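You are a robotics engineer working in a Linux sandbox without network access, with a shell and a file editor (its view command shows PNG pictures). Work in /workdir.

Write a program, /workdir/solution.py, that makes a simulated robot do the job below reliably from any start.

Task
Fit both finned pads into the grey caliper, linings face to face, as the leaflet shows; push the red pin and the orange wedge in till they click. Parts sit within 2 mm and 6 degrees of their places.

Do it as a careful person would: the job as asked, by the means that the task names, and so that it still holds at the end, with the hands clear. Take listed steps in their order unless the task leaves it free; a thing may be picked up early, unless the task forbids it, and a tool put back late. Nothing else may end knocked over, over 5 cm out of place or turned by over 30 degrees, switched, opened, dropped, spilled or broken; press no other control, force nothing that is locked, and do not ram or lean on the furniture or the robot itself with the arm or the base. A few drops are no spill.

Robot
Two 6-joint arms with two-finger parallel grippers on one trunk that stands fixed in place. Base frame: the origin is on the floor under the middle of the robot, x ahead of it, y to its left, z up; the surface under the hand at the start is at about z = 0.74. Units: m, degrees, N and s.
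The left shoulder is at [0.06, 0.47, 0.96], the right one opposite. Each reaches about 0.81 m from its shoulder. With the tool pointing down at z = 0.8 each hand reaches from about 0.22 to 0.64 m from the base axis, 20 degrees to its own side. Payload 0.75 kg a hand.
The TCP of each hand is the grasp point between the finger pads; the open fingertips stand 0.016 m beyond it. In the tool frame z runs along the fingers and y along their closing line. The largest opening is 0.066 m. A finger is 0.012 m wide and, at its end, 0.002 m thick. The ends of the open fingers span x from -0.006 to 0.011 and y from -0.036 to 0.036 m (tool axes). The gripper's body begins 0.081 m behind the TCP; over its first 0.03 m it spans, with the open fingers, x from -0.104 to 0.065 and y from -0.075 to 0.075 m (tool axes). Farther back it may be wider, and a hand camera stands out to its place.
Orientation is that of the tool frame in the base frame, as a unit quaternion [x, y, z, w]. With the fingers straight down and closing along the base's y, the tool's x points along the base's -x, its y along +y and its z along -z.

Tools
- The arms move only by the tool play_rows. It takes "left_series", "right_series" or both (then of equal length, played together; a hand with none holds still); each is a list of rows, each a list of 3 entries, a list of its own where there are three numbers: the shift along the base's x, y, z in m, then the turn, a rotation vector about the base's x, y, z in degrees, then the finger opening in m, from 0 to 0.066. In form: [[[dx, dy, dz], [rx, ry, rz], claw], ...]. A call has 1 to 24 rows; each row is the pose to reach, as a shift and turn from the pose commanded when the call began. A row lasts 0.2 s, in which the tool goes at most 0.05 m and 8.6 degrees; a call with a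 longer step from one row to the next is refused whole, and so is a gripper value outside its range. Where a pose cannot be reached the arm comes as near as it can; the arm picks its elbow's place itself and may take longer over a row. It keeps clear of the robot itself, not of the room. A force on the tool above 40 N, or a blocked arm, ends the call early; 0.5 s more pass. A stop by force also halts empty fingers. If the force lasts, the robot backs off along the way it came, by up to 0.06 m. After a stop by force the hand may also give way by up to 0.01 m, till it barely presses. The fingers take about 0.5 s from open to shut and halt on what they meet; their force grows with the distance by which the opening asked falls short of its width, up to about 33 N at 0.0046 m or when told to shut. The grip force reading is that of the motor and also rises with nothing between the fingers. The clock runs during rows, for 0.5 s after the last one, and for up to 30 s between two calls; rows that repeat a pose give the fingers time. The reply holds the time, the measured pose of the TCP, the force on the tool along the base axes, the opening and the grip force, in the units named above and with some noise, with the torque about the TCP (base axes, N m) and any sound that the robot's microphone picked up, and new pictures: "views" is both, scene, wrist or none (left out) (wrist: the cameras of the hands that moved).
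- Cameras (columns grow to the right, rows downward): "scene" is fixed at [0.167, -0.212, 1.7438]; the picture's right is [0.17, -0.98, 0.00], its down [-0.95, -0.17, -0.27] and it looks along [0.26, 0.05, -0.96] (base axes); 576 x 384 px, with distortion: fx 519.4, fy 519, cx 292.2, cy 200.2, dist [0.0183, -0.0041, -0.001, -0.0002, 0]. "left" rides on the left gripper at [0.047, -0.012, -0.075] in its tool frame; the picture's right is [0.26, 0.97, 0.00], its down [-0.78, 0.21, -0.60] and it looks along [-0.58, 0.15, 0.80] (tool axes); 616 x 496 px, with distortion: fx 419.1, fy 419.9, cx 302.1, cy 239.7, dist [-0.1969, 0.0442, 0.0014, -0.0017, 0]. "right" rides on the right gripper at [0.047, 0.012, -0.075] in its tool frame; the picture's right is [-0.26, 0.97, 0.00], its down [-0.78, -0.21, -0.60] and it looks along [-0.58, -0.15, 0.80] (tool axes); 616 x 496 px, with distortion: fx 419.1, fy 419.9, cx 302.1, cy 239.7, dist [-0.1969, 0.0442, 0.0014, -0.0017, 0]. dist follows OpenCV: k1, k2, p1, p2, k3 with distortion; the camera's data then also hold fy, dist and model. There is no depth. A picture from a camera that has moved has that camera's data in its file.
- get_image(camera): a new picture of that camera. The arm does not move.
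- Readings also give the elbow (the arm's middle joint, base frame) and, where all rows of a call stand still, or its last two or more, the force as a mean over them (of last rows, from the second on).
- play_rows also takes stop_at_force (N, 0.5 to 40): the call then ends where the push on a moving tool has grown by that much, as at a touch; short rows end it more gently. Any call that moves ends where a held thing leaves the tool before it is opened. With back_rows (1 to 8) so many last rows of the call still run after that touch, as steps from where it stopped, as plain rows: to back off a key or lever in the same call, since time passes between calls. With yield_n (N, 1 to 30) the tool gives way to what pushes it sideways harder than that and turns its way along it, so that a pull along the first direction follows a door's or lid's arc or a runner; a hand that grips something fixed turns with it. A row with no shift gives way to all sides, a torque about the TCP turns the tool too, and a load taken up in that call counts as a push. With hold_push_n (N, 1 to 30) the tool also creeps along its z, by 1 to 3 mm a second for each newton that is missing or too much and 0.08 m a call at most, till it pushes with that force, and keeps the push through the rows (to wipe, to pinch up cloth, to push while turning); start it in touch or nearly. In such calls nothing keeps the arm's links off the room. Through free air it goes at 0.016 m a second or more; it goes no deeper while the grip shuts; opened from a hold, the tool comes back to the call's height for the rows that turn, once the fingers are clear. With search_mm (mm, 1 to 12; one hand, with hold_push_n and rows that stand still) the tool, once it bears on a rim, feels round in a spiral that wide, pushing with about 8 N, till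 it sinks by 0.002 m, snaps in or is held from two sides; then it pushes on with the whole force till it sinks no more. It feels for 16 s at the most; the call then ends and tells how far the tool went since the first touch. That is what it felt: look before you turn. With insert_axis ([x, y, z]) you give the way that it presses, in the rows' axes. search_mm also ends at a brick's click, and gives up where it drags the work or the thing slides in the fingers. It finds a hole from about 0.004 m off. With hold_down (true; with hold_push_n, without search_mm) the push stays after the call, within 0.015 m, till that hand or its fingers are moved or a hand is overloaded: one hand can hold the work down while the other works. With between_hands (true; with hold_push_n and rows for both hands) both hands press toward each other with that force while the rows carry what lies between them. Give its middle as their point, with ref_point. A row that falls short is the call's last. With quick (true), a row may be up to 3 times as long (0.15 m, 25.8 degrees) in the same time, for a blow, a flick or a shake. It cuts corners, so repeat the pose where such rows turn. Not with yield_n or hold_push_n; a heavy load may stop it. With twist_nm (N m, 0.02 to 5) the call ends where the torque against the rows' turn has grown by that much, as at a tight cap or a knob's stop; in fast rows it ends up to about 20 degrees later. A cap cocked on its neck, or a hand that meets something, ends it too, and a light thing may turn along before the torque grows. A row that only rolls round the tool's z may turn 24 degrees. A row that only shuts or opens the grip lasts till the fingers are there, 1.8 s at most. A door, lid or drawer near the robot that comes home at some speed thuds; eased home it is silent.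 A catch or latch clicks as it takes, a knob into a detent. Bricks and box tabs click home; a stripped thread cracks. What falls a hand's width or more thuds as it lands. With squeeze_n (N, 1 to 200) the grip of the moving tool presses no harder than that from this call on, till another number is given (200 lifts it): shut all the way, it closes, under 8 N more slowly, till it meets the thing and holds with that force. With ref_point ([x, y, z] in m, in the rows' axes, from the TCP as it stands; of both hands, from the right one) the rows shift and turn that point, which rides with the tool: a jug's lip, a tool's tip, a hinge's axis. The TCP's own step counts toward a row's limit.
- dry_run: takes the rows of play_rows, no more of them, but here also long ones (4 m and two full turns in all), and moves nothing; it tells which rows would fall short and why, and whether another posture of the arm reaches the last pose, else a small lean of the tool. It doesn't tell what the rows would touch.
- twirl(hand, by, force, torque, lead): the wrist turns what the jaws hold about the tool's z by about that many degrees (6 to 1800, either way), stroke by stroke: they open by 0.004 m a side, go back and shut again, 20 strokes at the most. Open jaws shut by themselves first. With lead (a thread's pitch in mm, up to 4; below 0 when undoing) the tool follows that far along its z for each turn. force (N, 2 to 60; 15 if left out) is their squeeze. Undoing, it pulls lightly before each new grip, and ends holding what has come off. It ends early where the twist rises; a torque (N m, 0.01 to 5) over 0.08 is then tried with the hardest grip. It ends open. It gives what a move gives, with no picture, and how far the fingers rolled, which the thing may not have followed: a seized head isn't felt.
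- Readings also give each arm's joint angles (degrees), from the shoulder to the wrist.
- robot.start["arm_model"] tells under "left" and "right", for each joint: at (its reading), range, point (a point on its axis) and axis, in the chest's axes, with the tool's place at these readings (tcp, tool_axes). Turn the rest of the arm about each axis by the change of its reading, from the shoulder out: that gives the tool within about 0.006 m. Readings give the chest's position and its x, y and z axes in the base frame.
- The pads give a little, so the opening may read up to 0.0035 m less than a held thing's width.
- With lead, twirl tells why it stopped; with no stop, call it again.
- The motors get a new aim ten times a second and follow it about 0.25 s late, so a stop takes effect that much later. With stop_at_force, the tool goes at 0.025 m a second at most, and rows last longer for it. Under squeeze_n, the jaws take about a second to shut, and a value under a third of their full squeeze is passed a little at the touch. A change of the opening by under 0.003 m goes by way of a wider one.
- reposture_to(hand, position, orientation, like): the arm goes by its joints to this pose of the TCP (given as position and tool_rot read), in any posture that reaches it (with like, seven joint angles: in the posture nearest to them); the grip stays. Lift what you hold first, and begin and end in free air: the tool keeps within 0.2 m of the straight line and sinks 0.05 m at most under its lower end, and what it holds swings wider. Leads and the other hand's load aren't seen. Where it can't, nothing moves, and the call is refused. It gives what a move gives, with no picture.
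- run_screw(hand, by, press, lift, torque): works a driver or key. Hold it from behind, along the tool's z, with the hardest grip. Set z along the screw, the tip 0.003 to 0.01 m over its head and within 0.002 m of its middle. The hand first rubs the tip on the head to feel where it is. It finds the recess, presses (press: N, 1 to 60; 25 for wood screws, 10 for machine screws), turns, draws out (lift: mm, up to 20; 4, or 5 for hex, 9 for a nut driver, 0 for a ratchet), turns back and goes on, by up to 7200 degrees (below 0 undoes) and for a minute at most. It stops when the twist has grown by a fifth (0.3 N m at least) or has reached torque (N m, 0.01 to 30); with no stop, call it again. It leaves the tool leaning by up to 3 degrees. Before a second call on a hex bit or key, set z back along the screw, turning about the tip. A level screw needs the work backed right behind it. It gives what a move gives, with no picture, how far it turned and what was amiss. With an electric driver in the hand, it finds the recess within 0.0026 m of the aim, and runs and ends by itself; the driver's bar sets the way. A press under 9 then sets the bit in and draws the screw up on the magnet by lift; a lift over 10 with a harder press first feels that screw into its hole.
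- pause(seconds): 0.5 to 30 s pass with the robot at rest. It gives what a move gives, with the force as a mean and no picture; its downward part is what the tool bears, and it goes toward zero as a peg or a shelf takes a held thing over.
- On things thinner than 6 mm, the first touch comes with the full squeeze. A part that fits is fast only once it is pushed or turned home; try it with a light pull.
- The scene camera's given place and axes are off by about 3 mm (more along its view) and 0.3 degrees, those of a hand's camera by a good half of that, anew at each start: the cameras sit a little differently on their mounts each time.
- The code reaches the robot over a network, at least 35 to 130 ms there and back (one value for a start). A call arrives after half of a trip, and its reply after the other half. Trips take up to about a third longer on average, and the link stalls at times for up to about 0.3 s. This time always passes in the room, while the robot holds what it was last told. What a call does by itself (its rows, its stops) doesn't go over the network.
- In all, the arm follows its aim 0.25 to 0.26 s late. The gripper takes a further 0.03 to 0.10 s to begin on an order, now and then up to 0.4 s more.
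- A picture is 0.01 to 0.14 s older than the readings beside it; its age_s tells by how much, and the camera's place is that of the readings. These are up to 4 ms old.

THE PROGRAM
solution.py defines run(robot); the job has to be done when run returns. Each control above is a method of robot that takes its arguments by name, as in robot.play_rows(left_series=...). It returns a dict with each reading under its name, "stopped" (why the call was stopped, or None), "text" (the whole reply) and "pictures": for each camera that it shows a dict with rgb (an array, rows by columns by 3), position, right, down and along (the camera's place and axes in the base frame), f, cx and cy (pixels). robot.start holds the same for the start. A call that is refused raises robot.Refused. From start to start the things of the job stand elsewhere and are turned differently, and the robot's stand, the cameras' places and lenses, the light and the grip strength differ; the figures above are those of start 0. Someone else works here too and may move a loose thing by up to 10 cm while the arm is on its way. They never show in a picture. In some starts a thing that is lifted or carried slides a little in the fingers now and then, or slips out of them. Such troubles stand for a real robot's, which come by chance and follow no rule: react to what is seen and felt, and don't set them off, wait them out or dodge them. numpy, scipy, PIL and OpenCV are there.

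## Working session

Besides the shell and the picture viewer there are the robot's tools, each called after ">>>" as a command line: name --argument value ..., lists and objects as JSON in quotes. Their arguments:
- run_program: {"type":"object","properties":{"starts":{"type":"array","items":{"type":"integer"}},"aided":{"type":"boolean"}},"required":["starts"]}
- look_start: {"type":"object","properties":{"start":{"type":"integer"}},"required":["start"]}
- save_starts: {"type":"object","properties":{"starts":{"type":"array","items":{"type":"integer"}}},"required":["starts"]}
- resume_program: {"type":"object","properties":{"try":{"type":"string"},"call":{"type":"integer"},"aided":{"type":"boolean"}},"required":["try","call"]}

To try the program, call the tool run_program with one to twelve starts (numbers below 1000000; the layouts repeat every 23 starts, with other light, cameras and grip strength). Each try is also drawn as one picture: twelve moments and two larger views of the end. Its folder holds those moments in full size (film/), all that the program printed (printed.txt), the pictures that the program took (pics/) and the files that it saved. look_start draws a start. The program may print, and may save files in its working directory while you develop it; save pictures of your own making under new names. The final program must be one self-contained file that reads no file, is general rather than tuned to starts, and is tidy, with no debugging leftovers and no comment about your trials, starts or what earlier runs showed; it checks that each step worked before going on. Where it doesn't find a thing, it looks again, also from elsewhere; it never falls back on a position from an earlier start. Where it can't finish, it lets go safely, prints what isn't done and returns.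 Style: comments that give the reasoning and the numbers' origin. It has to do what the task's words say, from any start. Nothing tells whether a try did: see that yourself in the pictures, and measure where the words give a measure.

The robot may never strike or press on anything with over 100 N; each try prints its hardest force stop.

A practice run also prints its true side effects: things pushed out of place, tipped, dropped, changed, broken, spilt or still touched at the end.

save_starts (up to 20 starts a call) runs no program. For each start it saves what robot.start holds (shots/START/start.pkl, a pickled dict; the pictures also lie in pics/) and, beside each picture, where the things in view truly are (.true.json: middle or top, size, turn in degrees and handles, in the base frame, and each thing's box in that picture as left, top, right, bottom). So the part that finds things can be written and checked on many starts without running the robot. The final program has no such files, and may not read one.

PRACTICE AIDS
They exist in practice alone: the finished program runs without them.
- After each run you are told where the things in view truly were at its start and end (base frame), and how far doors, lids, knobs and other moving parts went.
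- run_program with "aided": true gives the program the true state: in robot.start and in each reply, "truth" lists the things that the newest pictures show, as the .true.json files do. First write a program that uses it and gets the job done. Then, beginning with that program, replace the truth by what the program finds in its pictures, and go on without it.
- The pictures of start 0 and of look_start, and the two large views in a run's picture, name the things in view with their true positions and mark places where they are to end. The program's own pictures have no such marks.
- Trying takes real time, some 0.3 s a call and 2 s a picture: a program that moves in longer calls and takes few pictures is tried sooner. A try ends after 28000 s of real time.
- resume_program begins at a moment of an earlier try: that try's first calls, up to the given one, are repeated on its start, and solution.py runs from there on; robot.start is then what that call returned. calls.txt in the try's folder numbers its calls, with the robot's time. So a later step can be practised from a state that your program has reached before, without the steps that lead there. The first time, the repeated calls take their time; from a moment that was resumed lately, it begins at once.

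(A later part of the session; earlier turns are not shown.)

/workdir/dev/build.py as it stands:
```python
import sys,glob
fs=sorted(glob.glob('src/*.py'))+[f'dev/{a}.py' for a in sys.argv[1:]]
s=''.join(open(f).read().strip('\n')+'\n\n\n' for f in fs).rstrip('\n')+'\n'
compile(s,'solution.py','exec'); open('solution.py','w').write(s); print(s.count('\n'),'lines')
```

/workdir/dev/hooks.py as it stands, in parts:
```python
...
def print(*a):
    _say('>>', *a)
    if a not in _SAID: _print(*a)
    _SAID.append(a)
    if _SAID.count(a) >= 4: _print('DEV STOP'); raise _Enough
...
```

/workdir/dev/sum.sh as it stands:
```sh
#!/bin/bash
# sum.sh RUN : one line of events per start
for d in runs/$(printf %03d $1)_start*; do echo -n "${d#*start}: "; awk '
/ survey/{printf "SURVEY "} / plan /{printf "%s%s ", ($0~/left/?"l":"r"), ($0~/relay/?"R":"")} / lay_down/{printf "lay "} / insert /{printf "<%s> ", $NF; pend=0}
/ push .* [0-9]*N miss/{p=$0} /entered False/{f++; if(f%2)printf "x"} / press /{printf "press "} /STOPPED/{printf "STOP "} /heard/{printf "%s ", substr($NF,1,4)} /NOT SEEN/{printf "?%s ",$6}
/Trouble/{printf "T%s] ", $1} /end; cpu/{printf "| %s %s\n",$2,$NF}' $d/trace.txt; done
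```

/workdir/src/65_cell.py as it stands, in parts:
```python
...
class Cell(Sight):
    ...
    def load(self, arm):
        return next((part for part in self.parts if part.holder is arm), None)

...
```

```bash
cd /workdir && cat src/60_sight*; cat dev/hooks.py; cat dev/tr.sh; cat dev/pinstat.py
```

```text
# ---------------------------------------------------------------- the things and their places


class Thing:
    """Something whose pose the filter keeps, in the room or in the axes of what holds it."""

    def __init__(self, name, shape, stances, blur, belief):
        self.name, self.shape, self.stances, self.belief = name, shape, stances, belief
        self.blur = blur  # by what share its size in a picture may deceive
        self.unknown = belief.add(pose(), spread(1, 1))
        self.holder, self.grip, self.known, self.lost = None, None, False, False

    @property
    def at(self):
        return (self.holder.at if self.holder else pose()) @ self.unknown.value

    @property
    def middle(self):
        return place(self.at, self.shape.middle)

    @property
    def unknowns(self):
        return [self.unknown] + (self.holder.unknowns if self.holder else [])

    def doubt(self, T, shifts, turns, pivot=None):
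        """Covariance of pose T with turns about the thing's own axes; a round pin has no roll to tell."""
        turns = np.multiply(turns, [1, 0.01 if self.shape is PIN else 1, 1])
        return about(spread(shifts, turns, T), T, self.shape.middle if pivot is None else pivot)

    def put(self, T, shifts, turns, holder=None, pivot=None):
        """Begin afresh at pose T in the room."""
        self.holder, self.known, self.lost = holder, True, False
        self.belief.reset(self.unknown, inv(holder.at) @ T if holder else T)
        self.loosen(shifts, turns, pivot)

    def loosen(self, shifts, turns, pivot=None):
        """It may have moved by about so much; the shifts go along its holder's axes."""
        self.belief.loosen(self.unknown, self.doubt(self.unknown.value, shifts, turns, pivot))


class Sight:
    """Finds and tracks the things in the hand cameras' pictures."""

    # Share of a shape's edges that must show. True fits reach 0.35 to 0.7, false ones 0.25.
    SURE = 0.3
    FAINT = 0.21  # the same where few poses come into question, as in the caliper: false ones reach 0.18

    def __init__(self, belief):
        self.belief = belief
        # The caliper is bolted down with its slot pointing away from the robot; the boards are loose.
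        self.caliper = Thing("caliper", CALIPER, stances(CALIPER, [0], range(-18, 19, 6)), 0.003, belief)
        self.leaflet = Thing("leaflet", LEAFLET, [], 0, belief)
        self.pad_board = Thing("pad board", PAD_BOARD, stances(PAD_BOARD, [0], range(0, 360, 6)), 0.006, belief)
        self.pin_board = Thing("pin board", PIN_BOARD, stances(PIN_BOARD, [0], range(0, 360, 6)), 0.006, belief)
        # A loose pad lies on its fins and its lower edge, or on its lining.
        self.pads = [Thing("pad", PAD, stances(PAD, (76, -96), range(0, 360, 12)), 0.006, belief) for _ in range(2)]
        self.pin = Thing("pin", PIN, stances(PIN, [-3], range(0, 360, 8)), 0.03, belief)
        # The wedge looks alike on either face, so the two share the yaws between them.
        faces = stances(WEDGE, [88.5], range(0, 360, 20)) + stances(WEDGE, [-88.5], range(10, 360, 20))
        self.wedge = Thing("wedge", WEDGE, faces, 0.008, belief)
        self.boards, self.parts = [self.pin_board, self.pad_board], [*self.pads, self.pin, self.wedge]
        self.things = [self.caliper, self.leaflet, *self.boards, *self.parts]

    @property
    def bench(self):
        return SURROUNDINGS[0], self.caliper.at

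    def others(self, thing):
        return [(t.shape, t.at) for t in self.things if t.known and t is not thing]

    def see(self, view, thing, starts=()):
        """Fit a thing in a view and learn from it. Gives the fit, or None if it isn't there."""
        arm = view.arm
        view.at = arm.camera(view.q)
        unknowns = list(dict.fromkeys(arm.unknowns + thing.unknowns))

        def apparent():
            return view.at @ inv(arm.camera(view.q)) @ thing.at

        def floor(blur):
            """However sharp the picture, lens and model err by a tenth of a millimetre across the
            line of sight, and by more in what only sizes tell: distance and slant."""
            sight = thing.middle - view.at[:3, 3]
            across = np.eye(3) - np.outer(unit(sight), unit(sight))
            sizes = block_diag(np.outer(sight, sight) * blur ** 2, across * np.degrees(2 * blur - 0.004) ** 2)
            return about(spread(0.1, np.degrees(0.15 / thing.shape.size)) + sizes, expected, thing.shape.middle)

        expected, slopes = self.belief.expect(apparent, unknowns)
        doubt = slopes @ self.belief.doubt @ slopes.T + floor(min(thing.blur, 0.006))
        confined = thing.holder is self.caliper or thing.holder and thing in self.pads
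        fits = []

        def worth(fit):
            step = gap(fit.at, expected)
            surprise = np.sqrt(step @ np.linalg.solve(doubt, step))  # in standard deviations
            least = self.FAINT if confined and surprise < 7 else self.SURE
            return fit.merit / (1 + (surprise / 12) ** 2) * (fit.score >= least)

        for width in (2, 5):
            if all(fit.score < 1.4 * self.SURE for fit in fits):
                fits += fits_near(view, thing.shape, expected, width ** 2 * doubt, self.others(thing), starts)
        fit = max(fits, key=worth, default=None)
        if not (fit and worth(fit)):
            return None
        self.belief.learn(apparent, unknowns, fit, floor(thing.blur))
        view.at = arm.camera(view.q)
        return fit

    def candidates(self, view, thing, low, high, height=0):
        """Fits of a thing in any of its stances within an area, the best first."""
        small = thing in self.parts  # these may lie on or lean against the rest
        doubts = (6, 12) if small else (8, (2, 2, 4))
        key = thing.shape, *low, *high, height
        if key not in view.sought:
            raised = [shift(height * Z) @ T for T in thing.stances]
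            view.sought[key] = seek(view, thing.shape, raised, low, high, 8 if small else 3)
        guesses = [T for _, T in view.sought[key]]
        if small:
            on_top = [self.resting(thing, T, view, 30) for T in guesses]
            guesses += [T for T, below in zip(on_top, guesses) if T[2, 3] > below[2, 3] + 4]
        fits = [Fit(view, thing.shape, T, thing.doubt(T, *doubts), 6, self.others(thing)) for T in guesses]
        return sorted(fits, key=lambda fit: -fit.merit)

    def resting(self, thing, T, view, reach=8):
        """Depth is what a picture tells worst: slide a pose along the line of sight till it lies on something."""
        sight = unit(place(T, thing.shape.middle) - view.at[:3, 3])
        grounds = [self.bench, *self.others(thing)]
        depth = -reach
        for _ in range(reach):
            depth += min(apart(thing.shape, shift(depth * sight) @ T, *ground, 3) for ground in grounds)
        return shift(np.clip(depth, -reach, reach) * sight) @ T

    def find_leaflet(self, views):
        """Its foot is the line behind the caliper along which the bench gives way to white paper."""
        along, best = np.arange(-400, 401, 10), 0
        for yaw, x in itertools.product(range(-20, 21), range(55, 190, 2)):
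            T = self.caliper.at @ pose(rz(yaw), [x, 0, 0])
            step = np.zeros(len(along))
            for view in views:
                bench, paper = (view.project(place(T, np.c_[along * 0 + dx, along, along * 0])) for dx in (-3, 3))
                rise = np.log((view.colours(paper).sum(1) + 30) / (view.colours(bench).sum(1) + 30))
                step = np.maximum(step, np.minimum(rise, 0.3) * view.is_free(bench) * view.is_free(paper))
            sums = np.convolve(step, np.ones(42), "same")  # it is 420 mm wide
            if sums.max() > best:
                best = sums.max()
                self.leaflet.put(T @ shift([0, along[sums.argmax()], 0]), 3, 1)

# ================================================================ development hooks
import pickle as _pk, time as _time
np.set_printoptions(precision=2, suppress=True, linewidth=200)
def _packed(d):
    return dict(d, pictures={n: dict(p, rgb=cv2.imencode('.png', np.asarray(p['rgb'], 'uint8'))[1]) for n, p in (d.get('pictures') or {}).items()})
class _Robot:
    def __init__(s, r):
        s.r = r; s.start = r.start; s.Refused = r.Refused; s.n = 0; s.log = [('start', {}, _packed(r.start))]; s.last = r.start; s.truth = r.start.get('truth')
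    def __getattr__(s, name):
        def f(**k):
            d = getattr(s.r, name)(**k); s.n += 1; s.log.append((name, k, _packed(d))); s.last = d
            if d.get('pictures'): s.truth = d.get('truth')
            extra = [l for l in d['text'].split('\n') if not l.startswith(('stops so', 'stopped', 'right joints', 't:', 'left_', 'right_', 'chest', 'left joints', 'right joints', 'pic')) and l.strip()]
            if extra: _say('!!', extra)
            return d
        return f
View.rgb = property(lambda s: s.smooth)
_R = [None]; _EXTRA = {}; _IMS = []
_TR = []; _print = print; _ECHO = [False]
def _say(*a):
    _TR.append('[%d %.0fs] ' % (_R[0].n, _R[0].last['t']) + ' '.join(map(str, a)))
    if _ECHO[0]: _print(_TR[-1])
_SAID = []
class _Enough(Exception): pass
def print(*a):
    _say('>>', *a)
    if a not in _SAID: _print(*a)
    _SAID.append(a)
    if _SAID.count(a) >= 4: _print('DEV STOP'); raise _Enough
def _draw(view, shape, T, others, label):
    o = Outline(view, shape, T, others); px = view.project(place(T, shape.corners))
    bx = np.r_[np.clip(px.min(0) - 25, 0, [560, 440]), np.clip(px.max(0) + 25, 50, view.free.shape[::-1])].astype(int)
    bx[2:] = np.maximum(bx[2:], bx[:2] + 50)
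    s = min(300 / (bx[2] - bx[0]), 300 / (bx[3] - bx[1]))
    im = cv2.resize(view.rgb[bx[1]:bx[3], bx[0]:bx[2]], None, fx=s, fy=s, interpolation=cv2.INTER_CUBIC); im = (255 * np.clip(im / 255, 0, 1) ** .65).astype('uint8')
    for p, w in zip(o.pixels, o.support()):
        cv2.circle(im, tuple(np.round(((p - bx[:2] + .5) * s - .5) * 8).astype(int)), 6, (0, 255, 0) if w > .3 else (255, 0, 255), -1, cv2.LINE_AA, 3)
    cv2.putText(im, '#%d ' % len(_IMS) + label, (2, 12), 0, .42, (255, 255, 0)); _IMS.append(im)
_SEES = []
def _state(j):
    hs = [None, j.caliper, *j.arms]
    return dict(values=[u.value for u in j.belief.unknowns], doubt=j.belief.doubt.copy(), things=[(t.known, hs.index(t.holder), t.grip and vars(t.grip)) for t in j.things],
                arms=[{k: getattr(a, k) for k in ('q', 'mount', 'width', 'opening')} for a in j.arms])
_travel = Cell.travel
def _travel2(self, arm, goal):
    _EXTRA.setdefault('travels', []).append(dict(n=_R[0].n, pre=_state(self), arm=self.arms.index(arm), goal=goal))
    return _travel(self, arm, goal)
Cell.travel = _travel2
_picture = Arm.picture
def _picture2(self):
    v = _picture(self); v.n = _R[0].n; return v
Arm.picture = _picture2
_see = Sight.see
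def _see2(self, view, thing, *a, **k):
    before = inv(view.arm.camera(view.q)) @ thing.at
    pre = _state(self)
    f = _see(self, view, thing, *a, **k)
    after = inv(view.arm.camera(view.q)) @ thing.at; M = shift(thing.shape.middle)
    _say('  see #%d' % len(_IMS), view.arm.name[0], thing.name, '%.2f n%d' % (f.score, f.count) if f else 'NOT SEEN', gap(view.at @ after @ M, view.at @ before @ M).round(1) if f else '')
    _SEES.append(dict(pre=pre, q=view.q, screens=[T for _, T in view.screens], n=view.n, arm=view.arm.name, thing=self.things.index(thing), cam=view.at, tool=view.arm.tool(view.q), width=view.width, at=thing.at, score=f.score if f else 0, held=thing.holder is view.arm, all=[t.at if t.known else None for t in self.things]))
    _draw(view, thing.shape, thing.at, self.others(thing), '[%d] %s %.2f' % (_R[0].n, thing.name, f.score if f else 0))
    return f
Sight.see = _see2
_follow = Arm.follow
_MOVES = []
def _follow2(self, path, *a, **k):
    q0 = self.q
    try: _follow(self, path, *a, **k)
    finally: _MOVES.append(dict(n=_R[0].n, arm=self.name, q0=q0, goal=path[-1], q=self.q, cmd=self.command, lag=self.lag.copy(), rows=len(path)))
Arm.follow = _follow2
def _wrap(cls, name):
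    old = getattr(cls, name, None)
    if old is None: return
    def new(self, *a, **k):
        _say(name, *[getattr(x, 'name', None) or (x if isinstance(x, (int, float, str)) else '') for x in a]); return old(self, *a, **k)
    setattr(cls, name, new)
for _n in 'survey inspect take lay_down insert slide press measure let_go'.split(): _wrap(Job, _n) if _n != 'let_go' else None
_offset = Job.entered
def _offset2(self, part, seat):
    r = _offset(self, part, seat); T = inv(self.caliper.at) @ part.at
    if not part.known or part.shape is not seat.shape or norm(T[:3, 3] - seat.point) > 70 or self.offset(part, seat)[2] > 90: return r
    _say('  entered', r, 'nose', (place(T, seat.nose) - seat.point - seat.nose).round(1), 'tail', (place(T, seat.tail * np.abs(seat.way)) - seat.point - seat.tail * np.abs(seat.way)).round(1))
    if _TR[-1] in _TR[-6:-1]: _TR.pop()
    return r
Job.entered = _offset2
_glide = Arm.glide
def _glide2(self, T, pace=6, force=None):
    a = self.at
    try: _glide(self, T, pace, force)
    except Stopped: _say('  STOPPED'); raise
    finally:
      if force is not None: _say('  push', gap(T, a)[:3].round(1), '%.0fN' % norm(force), 'miss', gap(self.at, T)[:3].round(1), 'F', _R[0].last[self.name + '_wrist_force'], 'w %.1f' % self.width, 'q2 %.0f' % self.q[2])
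Arm.glide = _glide2
_look = Cell.look_at
def _look2(self, thing, *a, **k):
    v = _look(self, thing, *a, **k)
    if k.get('side') is not None: _say('  view from', v.arm.name[0], (v.at[:3, 3] - thing.middle).round(), 'q', v.q.round())
    return v
Cell.look_at = _look2
_plan = Job.plan
def _plan2(self, parts, seat):
    _EXTRA.setdefault('worlds', []).append(dict(pre=_state(self), seat=self.seats.index(seat), parts=[self.things.index(p) for p in parts], at=[t.at if t.known else None for t in self.things], arms=[[u.value for u in a.unknowns] for a in self.arms]))
    t0 = _time.process_time(); r = _plan(self, parts, seat)
    if not r: _say('NO PLAN'); return r
    g = r[2]
    _say('plan', seat.name, r[0].middle.round(), r[1].name, 'w%.0f lean %.0f skew %.0f' % (g.width, angle(g.tool[:3, 2], -Z), 90 - angle(g.tool[:3, 2], X)), 'relay' if r[3] is not None else '', '%.0fs' % (_time.process_time() - t0)); return r
Job.plan = _plan2
_run = run
def run(robot):
    _R[0] = r = _Robot(robot); t0 = _time.process_time()
    try: _run(r)
    except _Enough: pass
    finally:
        import resource; _say('peak %d MB' % (resource.getrusage(0).ru_maxrss >> 10)); _say('end; cpu %.0fs' % (_time.process_time() - t0))
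        if getattr(robot, 'offline', False) is not True:
            _pk.dump(dict(log=r.log, ims=[cv2.imencode('.jpg', i)[1] for i in _IMS], moves=_MOVES, sees=_SEES, extra=_EXTRA), open('log.pkl', 'wb'))
            open('trace.txt', 'w').write('\n'.join(_TR) + '\n')
#!/bin/bash
# tr.sh run start [from-call to-call]
grep -v "see #.*caliper 0\|see #.*board 0" runs/$(printf %03d $1)_start$2/trace.txt | awk -v a=${3:-0} -v b=${4:-99999} '{n=substr($1,2)+0} n>=a&&n<=b' | sed 's/  */ /g; s/\[ /[/g; s/ \]/]/g; s/ [0-9]*s\]/]/' | cut -c1-150
import sys,glob,re,numpy as np
num=lambda s:np.array(re.findall(r'-?\d+\.?\d*',s),float)
what=sys.argv[1]
for r in sys.argv[2:]:
  for d in sorted(glob.glob(f'runs/{int(r):03d}_start*')):
    try: L=open(d+'/trace.txt').read().split('\n')
    except: continue
    on=False; o=''
    for l in L:
        if ' insert ' in l: on=l.endswith(what); k=0; o+='\n'+d[5:].replace('start','')+' ' if on else ''
        elif on and re.search(r'measure|Trouble',l): on=False
        elif on and 'entered' in l:
            v=num(l.split('nose')[1]); o+='%s(%.1f %.1f %.1f) '%('E' if 'True' in l else 'x',*v[:3])
        elif on and ' push ' in l:
            f=int(re.search(r'(\d+)N',l)[1]); m=num(l.split('miss')[1])[:3]
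            o+='%d[%.0f,%.0f] '%(f,m[0],m[2] if what=='pin' else m[1]) if f else '.'
        elif on and 'STOPPED' in l: o+='S'
        elif on and 'heard' in l: o+=l.split()[-1][:4]+' '
    print(o.replace('-0,','0,').replace('-0]','0]'),end='')
print()
```

```bash
cd /workdir && ls runs | tail -4 && grep -c "development hooks" solution.py && python3 dev/pinstat.py wedge 25 26 27 28 29 30 31 36 39 43 | cut -c1-260
```

```text
046_start296
046_start297
046_start298
046_start299
1

025_70 .E(-1.4 0.1 28.1) .......snap .E(-0.0 0.0 0.5) 
025_73 .E(0.1 -0.8 28.3) .......snap 3[0,0] E(0.0 0.0 0.2) 
025_74 .E(0.6 0.0 29.4) ........3[-1,0] 1[0,0] snap 4[0,1] pop' E(-0.0 0.0 1.3) 
025_75 .E(1.8 0.4 27.9) ......snap .E(-0.0 -0.0 0.4) 
025_77 .E(0.5 -1.3 27.4) ........snap 3[0,1] E(0.0 -0.0 -0.0) 
025_80 .E(0.5 -0.2 29.4) .....3[2,0] 3[2,1] 1[2,1] .snap .E(-0.0 0.0 -0.0) 
025_83 .E(-0.5 0.7 28.0) .......snap 3[0,1] E(-0.0 -0.0 0.1) 
025_84 .E(0.6 0.8 29.5) .3[-2,-2] 1[0,-2] .....snap .E(0.0 -0.0 0.0) 
028_1 .E(-0.5 -0.2 28.2) ........snap 3[0,0] E(0.0 0.0 0.4) 
028_2 .E(0.4 -0.1 29.1) .......snap .E(-0.0 0.0 0.5) 
028_20 .E(-0.1 0.2 29.7) .........snap 3[1,-1] E(0.0 0.0 0.2) 
028_32 
028_32 .E(0.5 -0.6 28.7) .......snap .E(0.0 0.0 0.4) 
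028_40 thud 
028_77 .E(-0.8 -0.1 28.1) ....3[0,-1] 1[0,0] .snap .E(0.0 -0.0 0.2) 
029_103 .E(-0.2 -0.2 27.7) ..3[-2,2] 1[0,0] 1[0,-2] 3[0,1] snap 1[0,0] pop' snap E(0.0 -0.0 0.0) 
029_105 .E(0.4 -0.2 26.7) ...3[-1,1] 3[0,1] 3[0,0] 6[-1,1] snap 4[0,1] E(-0.0 -0.0 0.3) 
029_108 .E(-0.6 -0.2 28.0) .......snap .E(0.0 0.0 0.1) 
029_109 .E(-0.7 -0.9 28.7) ........snap .E(0.0 0.0 0.8) 
029_111 .E(0.5 -0.6 27.9) ..3[-2,0] 1[0,-1] 1[0,0] snap 3[0,-1] E(0.0 0.0 0.5) 
029_113 .E(0.6 -1.1 28.2) .....3[-1,0] 3[-1,-1] snap 6[-1,1] E(-0.0 0.0 0.3) 
030_125 .E(-1.1 0.0 28.3) ..........snap 3[0,0] E(-0.0 0.0 1.1) 
030_131 .E(-0.3 -0.6 27.1) .......snap 3[0,0] E(-0.0 -0.0 0.8) 
030_137 .E(-0.3 0.5 28.0) ........snap .E(0.0 0.0 0.4) 
030_160 .E(-0.4 -1.4 29.4) ........snap .E(0.0 0.0 0.1) 
031_164 .E(-0.5 1.4 28.8) .3[-1,0] 1[2,-2] ...3[0,0] 1[0,0] snap 1[0,1] E(-0.0 -0.0 0.4) 
031_166 .x(3.7 -0.4 37.5) ..x(4.1 0.3 46.3) .E(-0.1 0.2 28.5) .........snap 3[0,0] E(0.0 0.0 0.3) 
031_170 
031_176 thud 
031_176 .E(0.5 0.6 31.0) ...3[-1,1] 1[1,0] 1[0,0] ..snap 3[0,0] E(-0.0 0.0 2.9) 
031_179 thud 
031_179 .E(-0.1 0.4 28.7) ........snap .E(-0.0 0.0 0.0) 
031_182 thud 
031_182 .E(-0.6 0.2 28.9) .3[0,-1] 1[-2,2] 2[2,0] 4[0,-1] 2[0,0] ..snap 3[0,0] E(0.0 0.0 0.0) 
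036_188 .E(-0.5 0.6 27.8) ......snap .pop' E(0.0 -0.0 0.3) 
036_190 .E(-0.6 0.9 29.5) ..3[-2,0] 1[1,0] ...snap 3[0,0] E(0.0 -0.0 0.1) 
036_197 .E(2.0 2.0 26.8) .....3[-2,3] snap 2[-1,0] E(-0.0 0.0 0.5) 
036_206 .E(-0.4 -0.1 28.7) .3[-2,1] 2[0,0] 1[1,-1] ..3[1,1] 3[1,1] 4[1,1] snap 4[1,1] pop' E(0.0 0.0 -0.0) 
039_222 .E(-0.7 0.5 29.2) .....3[1,-2] 2[1,-1] 2[1,0] snap 2[1,-1] E(0.0 0.0 0.0) 
039_224 .E(-0.5 0.1 29.0) ...3[-1,-2] 2[0,0] 1[0,0] .3[-1,0] snap 1[0,0] E(0.0 0.0 0.0) 
043_236 .E(0.0 1.2 29.0) ........snap .E(-0.0 -0.0 0.3) 
043_240 .E(-1.7 0.8 29.0) ........snap .pop' snap E(-0.0 -0.0 0.8) 
043_243 .E(0.2 0.7 27.9) ......snap .E(-0.0 0.0 0.2) 
043_246 .E(-0.1 -0.5 28.2) ....3[-1,-1] 3[-1,0] 1[0,0] 1[0,-1] .snap 3[0,0] E(0.0 -0.0 -0.0) 
043_247 .E(0.2 -1.2 26.6) ......3[0,-1] snap 1[0,0] E(-0.0 -0.0 0.0) 
043_252 .E(-1.4 0.1 28.0) .......snap .pop' E(0.0 0.0 2.5) 
043_259 .E(0.6 -0.5 26.8) .3[-1,-2] 1[0,1] ..snap .pop' E(0.0 -0.0 -0.0) 
043_263 .E(-0.0 0.6 28.8) .......snap .pop' E(0.0 0.0 0.5) 
```

>>> run_program --starts '[298,296]'

```text
start 298: the program ran to its end; ended at 821 s after 345 calls; force stops 0; side effects: none; picture: runs/047_start298/film.png
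truly, at the start (base frame, m): finned pad middle [0.364, 0.289, 0.743], turned -8.0 degrees; finned pad middle [0.521, 0.193, 0.743], turned -46.0 degrees; pad pin middle [0.362, -0.026, 0.766], turned 12.0 degrees; transport wedge middle [0.432, -0.033, 0.779], turned -92.0 degrees; chain box middle [0.375, -0.18, 0.754], turned -2.0 degrees; pin board middle [0.397, -0.031, 0.754], turned -92.0 degrees; pad board middle [0.45, 0.265, 0.752], turned -90.0 degrees; cleat box middle [0.36, -0.26, 0.753], turned 3.0 degrees; address label middle [0.54, -0.24, 0.815], turned -90.0 degrees; sealant bottle middle [0.335, -0.335, 0.777], turned -90.0 degrees; label feeder middle [0.566, -0.24, 0.777], turned -90.0 degrees; bar end stopper middle [0.4, 0.492, 0.768], turned -90.0 degrees; rim tape roll middle [0.42, -0.335, 0.753], turned -90.0 degrees; brake leaflet middle [0.723, 0.108, 0.873], turned -89.0 degrees; lock collar middle [0.4, 0.553, 0.772], turned 2.0 degrees
truly, at the end (base frame, m): finned pad middle [0.5, 0.123, 0.834], turned -90.0 degrees; finned pad middle [0.5, 0.137, 0.834], turned 90.0 degrees; pad pin middle [0.5, 0.122, 0.836], turned 0.0 degrees; transport wedge middle [0.5, 0.13, 0.847], turned -90.0 degrees; sealant bottle middle [0.335, -0.335, 0.777], turned -90.0 degrees; cleat box middle [0.36, -0.26, 0.753], turned 3.0 degrees; rim tape roll middle [0.42, -0.335, 0.753], turned -90.0 degrees; bar end stopper middle [0.4, 0.492, 0.768], turned -90.0 degrees; pad board middle [0.45, 0.265, 0.752], turned -90.0 degrees; shipping carton left bottom flap middle [0.378, -0.485, 0.748], turned to 0.0 degrees (shut 90.0, open 0.0); chain box middle [0.375, -0.18, 0.754], turned -2.0 degrees; address label middle [0.54, -0.24, 0.815], turned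 -90.0 degrees; shipping carton front bottom flap middle [0.374, -0.515, 0.742], turned to 0.0 degrees (shut 90.0, open 0.0); shipping carton left wall middle [0.465, -0.485, 0.748], turned to 2.0 degrees (shut 90.0, open 0.0); shipping carton middle [0.465, -0.515, 0.742], turned -90.0 degrees; label feeder middle [0.566, -0.24, 0.777], turned -90.0 degrees
truly, parts that move: shipping carton left bottom flap turns from 90 (shut) to 0 (open) degrees: 0 at the start, 0 to 0 on the way, 0 at the end; shipping carton front bottom flap turns from 90 (shut) to 0 (open) degrees: 0 at the start, 0 to 0 on the way, 0 at the end; shipping carton left wall turns from 90 (shut) to 0 (open) degrees: 2 at the start, 2 to 2 on the way, 2 at the end
Trouble: the pad is no longer where it was.
Both pads, the pin and the wedge are fitted.

start 296: the program ran to its end; ended at 543 s after 230 calls; force stops 0; side effects: none; picture: runs/047_start296/film.png
truly, at the start (base frame, m): finned pad middle [0.322, -0.01, 0.743], turned 125.0 degrees; finned pad middle [0.314, -0.085, 0.743], turned 148.0 degrees; pad pin middle [0.42, -0.275, 0.766], turned 15.0 degrees; transport wedge middle [0.49, -0.278, 0.779], turned -89.0 degrees; pad board middle [0.4, 0.015, 0.752], turned -90.0 degrees; bar end stopper middle [0.35, 0.242, 0.768], turned -90.0 degrees; address label middle [0.49, -0.49, 0.815], turned -90.0 degrees; brake leaflet middle [0.655, -0.072, 0.873], turned -85.0 degrees; chain box middle [0.325, -0.43, 0.754], turned -2.0 degrees; pin board middle [0.455, -0.278, 0.754], turned -89.0 degrees; lock collar middle [0.35, 0.303, 0.772], turned 2.0 degrees; cleat box middle [0.31, -0.51, 0.753], turned 3.0 degrees; label feeder middle [0.516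, -0.49, 0.777], turned -90.0 degrees; sealant bottle middle [0.285, -0.585, 0.777], turned -90.0 degrees; rim tape roll middle [0.37, -0.585, 0.753], turned -90.0 degrees; right grip rest middle [0.35, 0.36, 0.756], turned -90.0 degrees
truly, at the end (base frame, m): finned pad middle [0.45, -0.127, 0.834], turned -90.0 degrees; finned pad middle [0.45, -0.113, 0.835], turned 90.0 degrees; pad pin middle [0.45, -0.127, 0.837], turned -180.0 degrees; transport wedge middle [0.45, -0.12, 0.847], turned -90.0 degrees; lock collar middle [0.35, 0.303, 0.772], turned 2.0 degrees; flanged grip middle [0.35, 0.397, 0.772], turned -3.0 degrees; bar end stopper middle [0.35, 0.242, 0.768], turned -90.0 degrees; right grip rest middle [0.35, 0.36, 0.756], turned -90.0 degrees; chain box middle [0.325, -0.43, 0.754], turned -2.0 degrees; address label middle [0.49, -0.49, 0.815], turned -90.0 degrees; cleat box middle [0.31, -0.51, 0.753], turned 3.0 degrees; pin board middle [0.454, -0.278, 0.754], turned -89.0 degrees; sealant bottle middle [0.285, -0.585, 0.777], turned -90.0 degrees; label feeder middle [0.516, -0.49, 0.777], turned -90.0 degrees; rim tape roll middle [0.37, -0.585, 0.753], turned -90.0 degrees; pad board middle [0.4, 0.015, 0.752], turned -90.0 degrees
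truly, parts that move: shipping carton left wall turns from 90 (shut) to 0 (open) degrees: 2 at the start, 2 to 2 on the way, 2 at the end; shipping carton left top flap turns from 90 (shut) to 0 (open) degrees: 0 at the start, 0 to 0 on the way, 0 at the end
Both pads, the pin and the wedge are fitted.
```

```bash
cd /workdir; bash dev/sum.sh 47; python3 dev/pinstat.py wedge 47; n=$(grep " plan wedge" runs/047_start298/trace.txt | tail -1 | awk '{print substr($1,2)}'); bash dev/tr.sh 47 298 $n | head -70
```

```text
296: SURVEY l <pad> xr <pad> xr <pin> snap r <wedge> snap | 543s] 161s
298: SURVEY l <pad> xxxlR lay rR lay l ?pad T[162] SURVEY l <pad> r <pin> snap l <wedge> snap pop' press snap | 820s] 250s

047_296 .E(-0.7 0.6 29.6) ..........snap .E(0.0 0.0 0.7) 
047_298 .E(0.5 1.2 30.3) .....3[0,0] 3[1,0] 3[1,0] 3[1,1] 4[1,1] 6[1,1] snap 5[2,1] pop' E(-0.0 -0.0 -0.0) 
[279] see #146 r wedge 0.52 n194 [-0.2 0.3 -0.1 -0.1 -0.1 0.2]
[279] see #147 l wedge 0.41 n166 [0.1 -0.2 0.3 0. -0.1 -0.1]
[279] plan wedge [431. -33. 780.] left w28 lean 34 skew -0 0s
[279] take wedge left 
[281] see #149 l wedge 0.40 n136 [0. 0. -0.1 0. 0.4 -0.2]
[283] see #151 l wedge 0.36 n124 [-0.1 -0.1 -0.1 0. 0.1 -0.]
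[286] insert left wedge
[287] see #153 l wedge 0.39 n106 [0. -0.3 0. 0. -0.8 -0.7]
[289] see #155 l wedge 0.53 n47 [-0.2 0.4 -3.9 -6.2 0.2 0.1]
[291] see #157 r wedge 0.46 n237 [2.9 1.7 3.1 6.4 -0.4 -0.5]
[295] see #159 l wedge 0.53 n74 [0. -1.1 -0.6 -3.9 0.5 0.2]
[296] see #161 r wedge 0.46 n235 [-0.4 0.5 0.7 3.2 0.3 -0.3]
[304] push [-0.2 0.5 -8.3] 0N miss [-0.1 0.4 1.3] F [1.9, -2.2, 5.0] w 27.0 q2 80
[305] see #162 r wedge 0.47 n233 [0.3 -0.1 0.2 1.7 -0.6 0.5]
[305] entered True nose [0.5 1.2 30.3] tail [-0.2 -0.4 30.3]
[306] push [0.3 0.5 -3.5] 0N miss [-0.3 0.4 0.5] F [-1.9, -0.2, 4.7] w 27.0 q2 81
[307] push [0.3 -0.4 -3.5] 0N miss [0.6 -0.1 1.5] F [-3.8, 2.4, 4.1] w 27.0 q2 81
[308] push [-0.6 0.1 -3.5] 0N miss [-0.3 0.6 -0.7] F [2.5, -0.7, 5.1] w 27.0 q2 81
[309] push [0.3 -0.6 -3.5] 0N miss [-0.9 0.2 1.3] F [-13.2, 5.6, -0.2] w 27.0 q2 81
[310] push [1. -0.2 -3.5] 0N miss [0.6 0. 2.2] F [-3.6, 1.1, 3.7] w 27.0 q2 81
[311] push [-0.6 -0. -3.5] 3N miss [-0.1 0.2 0.2] F [-10.6, 6.0, 4.6] w 27.0 q2 82
[312] push [0.1 -0.2 -3.5] 3N miss [0.9 0.5 1.7] F [-7.7, 4.2, 6.0] w 27.0 q2 81
[313] push [-0.9 -0.5 -3.5] 3N miss [0.9 0.5 -0.4] F [2.4, 1.5, 6.1] w 27.0 q2 82
[314] push [-0.9 -0.5 -3.5] 3N miss [1. 1.2 0.9] F [5.6, 0.1, 7.3] w 27.0 q2 82
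[315] push [-1. -1.2 -3.5] 4N miss [1. 1.1 2.8] F [-1.4, 4.8, 4.5] w 27.0 q2 82
[316] push [-1. -1.1 -3.5] 6N miss [1.1 1.2 -2.] F [-3.6, 6.1, 4.8] w 27.0 q2 82
[317] !! ['heard: snap']
[317] push [-1.1 -1.2 -3.5] 5N miss [1.5 0.8 2.7] F [9.2, 0.8, 9.2] w 27.0 q2 82
[318] !! ['heard: pop']
[320] entered True nose [-0. -0. -0.] tail [-0. -0. -0.]
[320] measure wedge wedge
[325] see #165 r wedge 0.46 n142 [-0. 0. -0. 0.1 -0.3 0.1]
[325] see #166 r wedge 0.50 n164 [-0.1 0. 0.2 0.3 -0.1 0.5]
[325] entered True nose [0.1 0.2 0.1] tail [-0.3 -0.1 0.1]
[325] press wedge wedge
[336] !! ['heard: snap']
[336] push [-0.6 -0.4 -3.5] 0N miss [0.8 -0.5 1.7] F [-13.2, 16.5, 0.7] w 0.0 q2 63
[338] push [-7.5 -4.3 31.5] 0N miss [0.2 1.5 0.5] F [1.8, -0.3, -8.1] w 0.0 q2 61
[338] entered True nose [0.1 0.2 0.1] tail [-0.3 -0.1 0.1]
[338] measure wedge wedge
[343] see #169 l wedge 0.46 n146 [-0.1 0.1 0. 0.5 -0.2 -0.1]
[343] see #170 r wedge 0.53 n162 [0.3 -0. -0.1 0.2 -0.2 0.5]
[343] entered True nose [0.4 0.5 -0.1] tail [-0. -0.2 -0.1]
[345] >> Both pads, the pin and the wedge are fitted.
[345] peak 325 MB
[345] end; cpu 250s
```

```bash
cd /workdir && echo PAD; python3 dev/pinstat.py pad 28 29 30 31 36 39 43 47 | grep -E "x\(|6\[|9\[" | cut -c1-330; echo PIN; python3 dev/pinstat.py pin 29 30 31 36 39 43 47 | cut -c1-230; cat src/50_arm* | sed -n '/def follow/,$p'
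```

```text
PAD
028_1 .x(0.9 -0.2 25.0) .3[-1,-1] 1[0,0] x(1.1 0.0 36.8) .x(0.8 -0.1 23.3) .....x(1.7 0.3 35.8) .E(0.2 0.4 20.8) ..3[-1,0] E(0.0 -0.0 10.5) 
028_20 .x(0.6 -0.8 25.6) ..x(1.9 -2.6 39.1) .E(-0.2 0.2 19.3) ..E(0.0 0.0 11.2) 
028_40 .x(-0.5 0.2 25.1) ..3[0,-1] x(-0.1 -1.1 37.0) .x(1.0 -0.4 25.1) ....x(0.8 -0.3 36.4) .E(0.0 0.2 19.6) ....E(0.0 -0.0 6.4) 
028_7 ......x(-1.3 -1.0 36.4) ..3[2,-1] 1[0,0] x(0.2 -0.2 36.3) ....x(2.3 -0.7 38.0) .....x(1.4 0.1 35.8) ..3[0,-2] 1[0,0] x(-1.0 -1.1 36.3) .....x(0.5 -0.6 36.7) ....x(3.8 -1.8 37.5) 
028_80 .x(1.5 -0.0 23.8) ...x(2.8 0.7 38.5) .x(0.2 0.5 25.2) ..x(1.6 1.0 37.2) .E(-0.6 0.1 19.2) ...E(-0.3 0.2 0.4) E(0.0 -0.0 12.5) 
029_108 .x(0.8 0.2 24.0) ...x(1.1 0.2 39.1) .E(-0.3 -0.1 19.7) ..E(0.2 0.2 0.0) E(0.0 -0.0 13.5) 
029_111 .x(1.1 -0.5 25.5) ...x(1.2 -0.6 36.3) .x(0.0 -0.5 25.2) ...x(-0.3 -1.1 36.6) .x(2.3 -0.5 25.1) ...x(2.5 -0.3 38.9) .x(1.8 -0.5 25.1) ...x(2.6 -0.0 37.2) .x(0.3 -0.6 25.6) ....x(0.5 0.1 36.1) .E(-0.2 0.1 20.9) ..E(0.0 0.0 14.4) 
029_114 .x(0.4 -0.1 23.3) ....x(0.3 -0.7 35.9) .E(-0.0 0.4 20.5) .....3[0,0] E(-0.0 0.0 1.0) 
030_125 ...3[1,0] 1[-1,0] 1[2,-2] x(1.9 -2.8 36.9) .x(-0.3 -0.3 24.5) ..3[1,0] x(0.5 0.5 35.7) .E(0.3 0.1 20.6) ....3[-1,0] E(0.0 0.0 4.9) 
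030_125 .x(2.0 -0.4 24.4) ...x(3.9 -2.5 34.5) .E(-0.1 0.2 18.6) ..E(-0.2 2.8 0.7) E(0.0 0.0 12.0) 
030_137 .x(2.0 -0.2 24.8) ..3[-1,0] x(1.3 -0.5 35.5) .E(-0.6 -0.3 19.4) ...E(-0.0 0.0 10.2) 
031_166 .x(0.1 -0.9 25.5) ..x(2.0 -2.6 41.6) .x(0.9 -0.1 23.2) ...x(2.1 -1.0 39.4) .x(-0.4 -0.6 25.2) ...x(-0.5 -1.7 38.5) .E(-0.4 0.1 20.5) ....E(0.0 -0.0 9.6) 
031_166 .x(1.0 -0.2 23.6) ....x(0.9 0.1 35.9) .E(-0.2 -0.2 19.3) ..E(0.2 0.3 0.1) E(0.0 -0.0 13.9) 
031_176 .x(0.9 0.3 25.1) ...x(0.6 0.6 35.3) .x(0.7 0.3 25.4) ...x(0.7 0.4 36.4) .E(-0.1 0.0 21.6) ....E(0.2 0.2 0.2) E(0.0 0.0 9.8) 
031_179 .x(1.2 -0.5 25.4) ...x(1.1 -0.8 35.6) .x(1.1 -0.4 25.2) ...x(1.4 -0.5 36.1) .x(1.2 -0.9 25.9) ...x(1.0 -0.7 35.2) .x(0.3 -0.6 25.5) ...x(0.3 -0.8 39.1) .E(-0.1 0.7 20.3) ...E(0.0 0.0 10.2) 
036_188 .x(-0.2 0.0 25.2) ..x(-0.6 -0.1 35.0) .x(-0.3 0.6 25.8) ..x(-0.1 1.7 36.8) .x(0.4 0.3 25.2) ...x(0.5 1.4 37.5) .E(0.1 0.0 18.9) ..E(0.4 0.2 0.3) E(0.0 -0.0 9.8) 
036_190 .x(1.8 -0.4 24.4) ...x(0.9 0.7 36.7) .E(-0.1 -0.1 20.1) ..E(-0.2 0.2 0.2) E(0.0 -0.0 12.1) 
039_222 .x(1.0 0.1 23.5) ...x(2.1 2.1 41.5) .E(-0.4 -0.2 19.9) ..E(0.0 0.2 0.1) E(0.0 -0.0 13.2) 
039_224 .x(-0.4 1.2 25.9) ..3[2,1] x(1.4 3.1 42.1) .x(0.5 0.7 25.2) ...x(1.5 1.4 37.9) .x(0.3 0.9 25.9) ..3[3,-1] x(3.2 0.5 41.2) .E(0.0 0.1 21.3) .3[-1,0] E(0.4 0.4 0.1) E(0.0 0.0 13.4) 
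043_243 .x(1.2 -0.5 25.7) .3[1,-1] 1[0,-1] 2[-2,0] x(-0.7 -0.4 36.0) .x(0.8 0.2 23.3) .....x(-1.0 -0.6 35.6) .E(0.6 0.1 20.8) ...E(-0.0 0.0 12.3) 
043_243 .x(0.4 0.4 25.4) ...x(1.3 -0.6 35.1) .x(1.4 0.1 24.5) .3[1,1] x(3.2 1.4 39.3) .E(0.2 0.4 21.9) ...E(0.4 0.2 0.3) E(-0.0 0.0 5.6) 
043_246 .x(1.5 -0.2 24.4) ..x(1.3 -0.0 34.6) .E(-0.5 -0.3 18.3) ..E(0.5 0.3 0.1) E(0.0 -0.0 12.8) 
043_247 .x(1.1 0.9 25.9) .3[-2,2] x(-0.6 3.6 39.5) .x(1.9 0.4 25.3) .3[1,0] x(2.5 0.8 37.3) .E(-0.3 -0.4 19.3) ...3[0,0] E(0.0 0.6 0.2) E(-0.0 -0.0 6.5) 
047_296 .x(0.6 -0.4 23.4) ...x(0.8 -0.5 35.4) .E(0.2 -0.5 22.6) .3[-1,0] 1[0,0] 1[0,0] 1[0,0] E(0.0 -0.0 11.1) 
047_296 .x(0.3 0.2 25.2) ...x(0.4 -0.1 36.5) .E(-0.4 -0.2 20.1) ......3[0,0] E(-0.8 -0.5 -0.7) E(-0.0 -0.0 4.7) 
047_298 .x(2.3 -0.5 25.7) .3[0,-1] 1[1,1] x(3.5 0.3 35.7) .x(0.4 0.0 23.3) .3[2,-1] 1[-1,0] x(-1.5 -0.3 35.4) .x(1.0 -1.6 26.3) ...3[-1,-1] x(0.2 -2.8 38.5) .E(0.1 0.4 20.9) .3[0,0] E(-0.0 0.0 14.1) 
PIN

029_103 .E(0.2 -33.7 -0.8) .......3[1,-1] 3[0,0] 3[0,0] 3[1,0] 3[0,0] snap 3[0,0] E(0.0 -0.0 0.0) 
029_105 .E(0.4 -33.6 -0.1) .......3[1,-1] 6[0,0] 6[-1,0] 6[0,0] E(0.0 -3.4 -0.0) 
029_108 .E(0.5 -33.7 0.2) ....3[0,0] 1[0,0] 4[0,0] 7[0,0] 5[0,0] 5[0,1] E(-0.0 -3.5 0.0) 
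029_109 .E(0.5 -34.9 0.1) ....3[0,0] 3[0,1] 1[0,0] 4[0,0] 4[0,0] 4[0,0] 4[0,0] 4[0,0] snap 2[0,0] E(0.0 -0.3 -0.0) 
029_111 .E(0.6 -35.3 -0.4) ....3[0,0] 1[1,0] 1[1,0] 4[1,0] 4[1,0] 4[0,0] 4[0,0] E(0.0 -4.2 0.0) 
029_113 .E(1.0 -35.5 -0.6) ....3[0,0] 1[0,0] 1[1,-1] 4[1,0] 4[0,0] 4[0,0] 4[0,0] snap 4[0,0] E(0.0 -0.7 -0.0) 
030_125 .E(0.5 -34.4 -0.2) ...3[0,0] 1[0,0] 4[0,0] 4[0,0] 7[0,0] 5[0,0] 5[0,0] 5[0,0] 8[0,0] snap 8[0,0] E(-0.0 0.0 -0.0) 
030_131 .E(-0.0 -33.9 0.1) ...3[0,0] 3[0,0] 3[1,0] 6[0,0] 6[0,1] 6[0,1] 6[0,1] 6[0,0] 6[0,0] snap 6[0,0] E(-0.0 -0.0 -0.0) 
030_137 .E(0.8 -35.3 -0.8) .....3[1,-1] 4[-1,1] 3[1,0] 6[1,0] 6[0,0] 6[0,0] 4[0,0] E(0.0 -4.4 -0.0) 
030_160 .E(0.0 -34.2 -0.3) .......3[1,0] 3[0,0] 3[0,0] 3[0,0] E(0.0 -4.6 -0.0) 
031_164 .E(-0.0 -35.3 0.1) .......3[1,-1] 6[0,0] 6[0,0] 4[0,0] 7[0,0] snap 5[0,0] E(0.0 -0.3 0.0) 
031_166 .E(0.1 -34.0 0.6) ......3[0,0] 3[1,-1] 6[0,0] 6[0,0] 6[0,0] snap 4[0,0] E(0.0 -0.0 0.0) 
031_170 
031_170 .E(0.7 -33.6 -0.0) ....3[-1,0] 1[1,-1] 4[0,0] 2[0,0] 2[0,0] 2[0,0] 5[0,0] E(-0.0 -1.8 0.0) 
031_173 
031_176 thud 
031_176 .E(0.1 -35.7 -0.2) ......3[0,-1] 3[0,-1] 6[0,0] 4[0,0] E(-0.0 -5.6 -0.0) 
031_179 .E(0.1 -33.9 -0.1) ....3[-1,1] 1[1,0] 4[0,0] 4[0,0] 4[0,0] 7[0,0] 5[0,0] snap 5[0,0] E(-0.0 0.0 0.0) 
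031_182 thud 
031_182 .E(0.2 -35.2 -0.3) ......3[0,0] 1[1,0] 4[0,0] 2[0,0] 2[0,0] E(-0.0 -4.2 -0.0) 
036_188 .E(0.3 -33.8 -0.3) .......3[1,-1] 6[0,0] 4[0,0] 4[0,0] E(0.0 -5.7 0.0) 
036_190 .E(0.2 -34.0 0.3) .......3[1,0] 3[0,0] 3[0,0] 3[0,0] 3[0,0] 3[0,0] snap 3[0,0] E(0.0 -0.0 -0.0) 
036_197 .E(0.3 -34.8 -0.1) ....3[0,0] 3[0,0] 1[1,0] 4[0,0] 7[0,0] 5[0,0] 3[0,0] E(0.0 -5.4 -0.0) 
036_206 .E(0.2 -33.9 -0.2) ....3[-1,1] 1[1,-1] 1[1,-1] 4[1,-1] 7[-1,1] 5[-1,0] 3[0,-1] snap 3[0,0] E(-0.0 -0.0 -0.0) 
039_222 .E(0.3 -34.7 0.3) .....3[0,2] 1[0,0] 4[0,0] 4[0,0] 7[-1,0] 5[0,0] 3[0,0] E(0.0 -4.7 -0.0) 
039_224 .E(0.7 -34.5 -0.0) .......3[1,0] 6[0,0] 4[0,0] 4[0,0] snap 7[0,0] E(-0.0 -1.0 -0.0) 
043_236 .E(0.4 -33.6 -0.2) ....3[0,0] 1[1,0] 4[0,0] 2[0,0] 2[0,0] 2[0,0] snap 2[0,0] E(0.0 -0.8 0.0) 
043_240 .E(0.4 -34.7 0.6) ...3[0,2] 2[0,0] 4[0,0] 2[1,0] 2[1,0] 5[0,1] 8[0,1] 6[1,0] 4[0,1] 7[0,0] snap 5[0,1] E(-0.0 -0.0 0.0) 
043_243 .E(0.5 -34.6 -0.6) ....3[0,0] 1[0,0] 1[1,0] 4[1,0] 7[-1,1] 5[0,0] 5[0,0] E(-0.0 -4.7 -0.0) 
043_246 .E(0.2 -35.2 0.1) ....3[0,0] 3[0,0] 1[0,0] 4[1,0] 4[0,0] 7[-1,0] 7[0,0] 5[0,0] snap 5[0,0] E(-0.0 -0.7 -0.0) 
043_247 .E(0.2 -35.4 -0.1) ....3[0,0] 1[0,0] 4[0,0] 7[0,0] 5[0,0] 3[0,0] 3[0,0] E(0.0 -5.5 -0.0) 
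043_252 .E(0.1 -35.7 -0.3) .....3[0,-1] 3[0,0] 3[0,0] 3[0,0] 3[0,0] 3[0,0] E(0.0 -3.9 0.0) 
043_259 .E(1.0 -33.3 1.0) ....3[0,1] 1[1,-1] 4[1,-1] 4[0,0] 2[0,0] 2[1,0] snap 2[1,0] E(0.0 -0.7 -0.0) 
043_263 .E(0.5 -35.5 -2.6) .3[0,-2] 6[0,-1] 9[1,0] 12[1,1] 12[0,1] 15[0,1] 15[-1,2] S13[-13,1] 
043_263 .E(0.2 -35.0 0.2) ....3[-1,0] 1[1,0] 4[0,0] 4[1,0] 7[-1,0] 5[0,0] 3[1,0] 6[0,0] E(0.0 -3.4 0.0) 
047_296 .E(0.3 -34.3 -0.1) ....3[0,1] 1[0,0] 4[1,0] 4[0,0] 2[0,0] 5[0,0] 5[0,0] 5[0,0] snap 5[0,0] E(-0.0 0.0 -0.0) 
047_298 .E(0.2 -34.4 -1.1) ....3[0,2] 1[0,-1] 1[1,-1] 4[0,0] 2[0,0] 2[0,0] 2[0,0] snap 2[0,0] E(-0.0 0.0 -0.0) 
    def follow(self, path, force=None):
        """Go through these postures, pushing with a force; with none, what is missed corrects the lag."""
        before = self.q
        least = 0.1 / np.maximum(np.linalg.norm(jacobian(before)[:3], axis=0), 1)
        needed = np.abs(np.array(path) - before).max(0) > least
        path = [np.where(needed, q, before) for q in path]
        ways = np.sign(np.diff([before] + path, axis=0))
        # Crossing the dead bands first makes the joints set off together.
        taut = ways[0] * np.maximum(1 - 0.25 / dead_band(before)[1], 0)
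        steps = [(before, taut)] * 2 + [*zip(path, ways), (path[-1], ways[-1])]
        self._play([self._aim(q, way) + (0 if force is None else yielding(q, force)) for q, way in steps])
        miss = (path[-1] - self.q) * needed
        if force is None:
            self.lag += np.clip(miss, -0.5, 0.5) * [0.3 - 0.06 * ways[-1], 0.3 + 0.06 * ways[-1]]

    def line(self, T, pace, solve):
        """Postures along the straight way to T, so many mm apart."""
        step = gap(T, self.at)
        count = int(max(norm(step[:3]), 2 * norm(step[3:])) / pace) + 1
        return [solve(nudged(self.at, step * (k + 1) / count)) for k in range(count)]

    def glide(self, T, pace=6, force=None):
        """Go straight to T; such corrections may use up most of the margins that plans keep."""
        path = self.line(T, pace, self.angles)
        if not all(allowed(q, 3) for q in path):
            raise Trouble(f"the {self.name} arm does not reach {T[:3, 3].round()}")
        self.follow(path, force)

    def settle(self, T, within=0.8):
        """Go to T and correct until the readings agree; each move lands about 0.5 mm astray."""
        for _ in range(7):
            miss = gap(T, self.at)
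            if norm(miss[:3] / within) < 1 and norm(miss[3:]) < 1:
                break
            self.glide(T, min(norm(miss) / 2.5, 6))

    def rest(self, rows=1, **options):
        """Hold still with the commands in the middle of the dead bands, where nothing creeps."""
        return self._play([self._aim(self.q, 0)] * rows, **options)

    def grip(self, opening):
        """Three rows cover the gripper's delay and its half second of travel."""
        self.opening = opening
        self.rest(3)

    def camera(self, q):
        return self.tool(q) @ self.mount

    def picture(self):
        view = View(self.rest(views="wrist")["pictures"][self.name])
        view.arm, view.q, view.width = self, self.q, self.width
        view.screens = self.other.bodies
        return view

    def take_up(self, view):
        """Make a view ready for the filter; the farther the arm has gone, the newer its slack."""
        view.at = self.camera(view.q)
        view.block(finger_solids(view.width), self.tool(view.q), 4)
        moved = min(np.abs(view.q - self.last_seen).max() / 20, 1)
        self.belief.loosen(self.slack, spread(0.13, 0.035) * moved)
        self.last_seen = view.q
        return view

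    def find_mount(self, views):
        """The camera sits a few mm off its nominal place; the open fingers in its pictures tell how."""
        fingers = Shape([(place(inv(self.mount), points), tone) for points, tone in finger_solids(WIDE)[:2]], 1.0)
        steps = []
        for view in views:
            view.at = pose()
            fits = fits_near(view, fingers, pose(), spread(2.5, 0.15), [])
            steps.append(gap(max(fits, key=lambda fit: fit.merit).at, pose()))
        self.mount = self.mount @ inv(nudged(pose(), np.median(steps, axis=0)))
```

```bash
cd /workdir && cat > solution.py <<'E'
def run(robot):
    s = robot.start
    print(s["left_position"], s["left_wrist_force"], s["left_width"])
    robot.get_image(camera="right")
    robot.get_image(camera="left")
E
python3 -c "
import json
for f in ['304_left','320_left','330_left','342_left']: print(json.load(open('runs/046_start298/pics/'+f+'.json'))['position'])"
```

```text
[0.5038, 0.1371, 1.0054]
[0.5035, 0.1382, 1.0035]
[0.5024, 0.136, 1.0034]
[0.5026, 0.1391, 1.0043]
```

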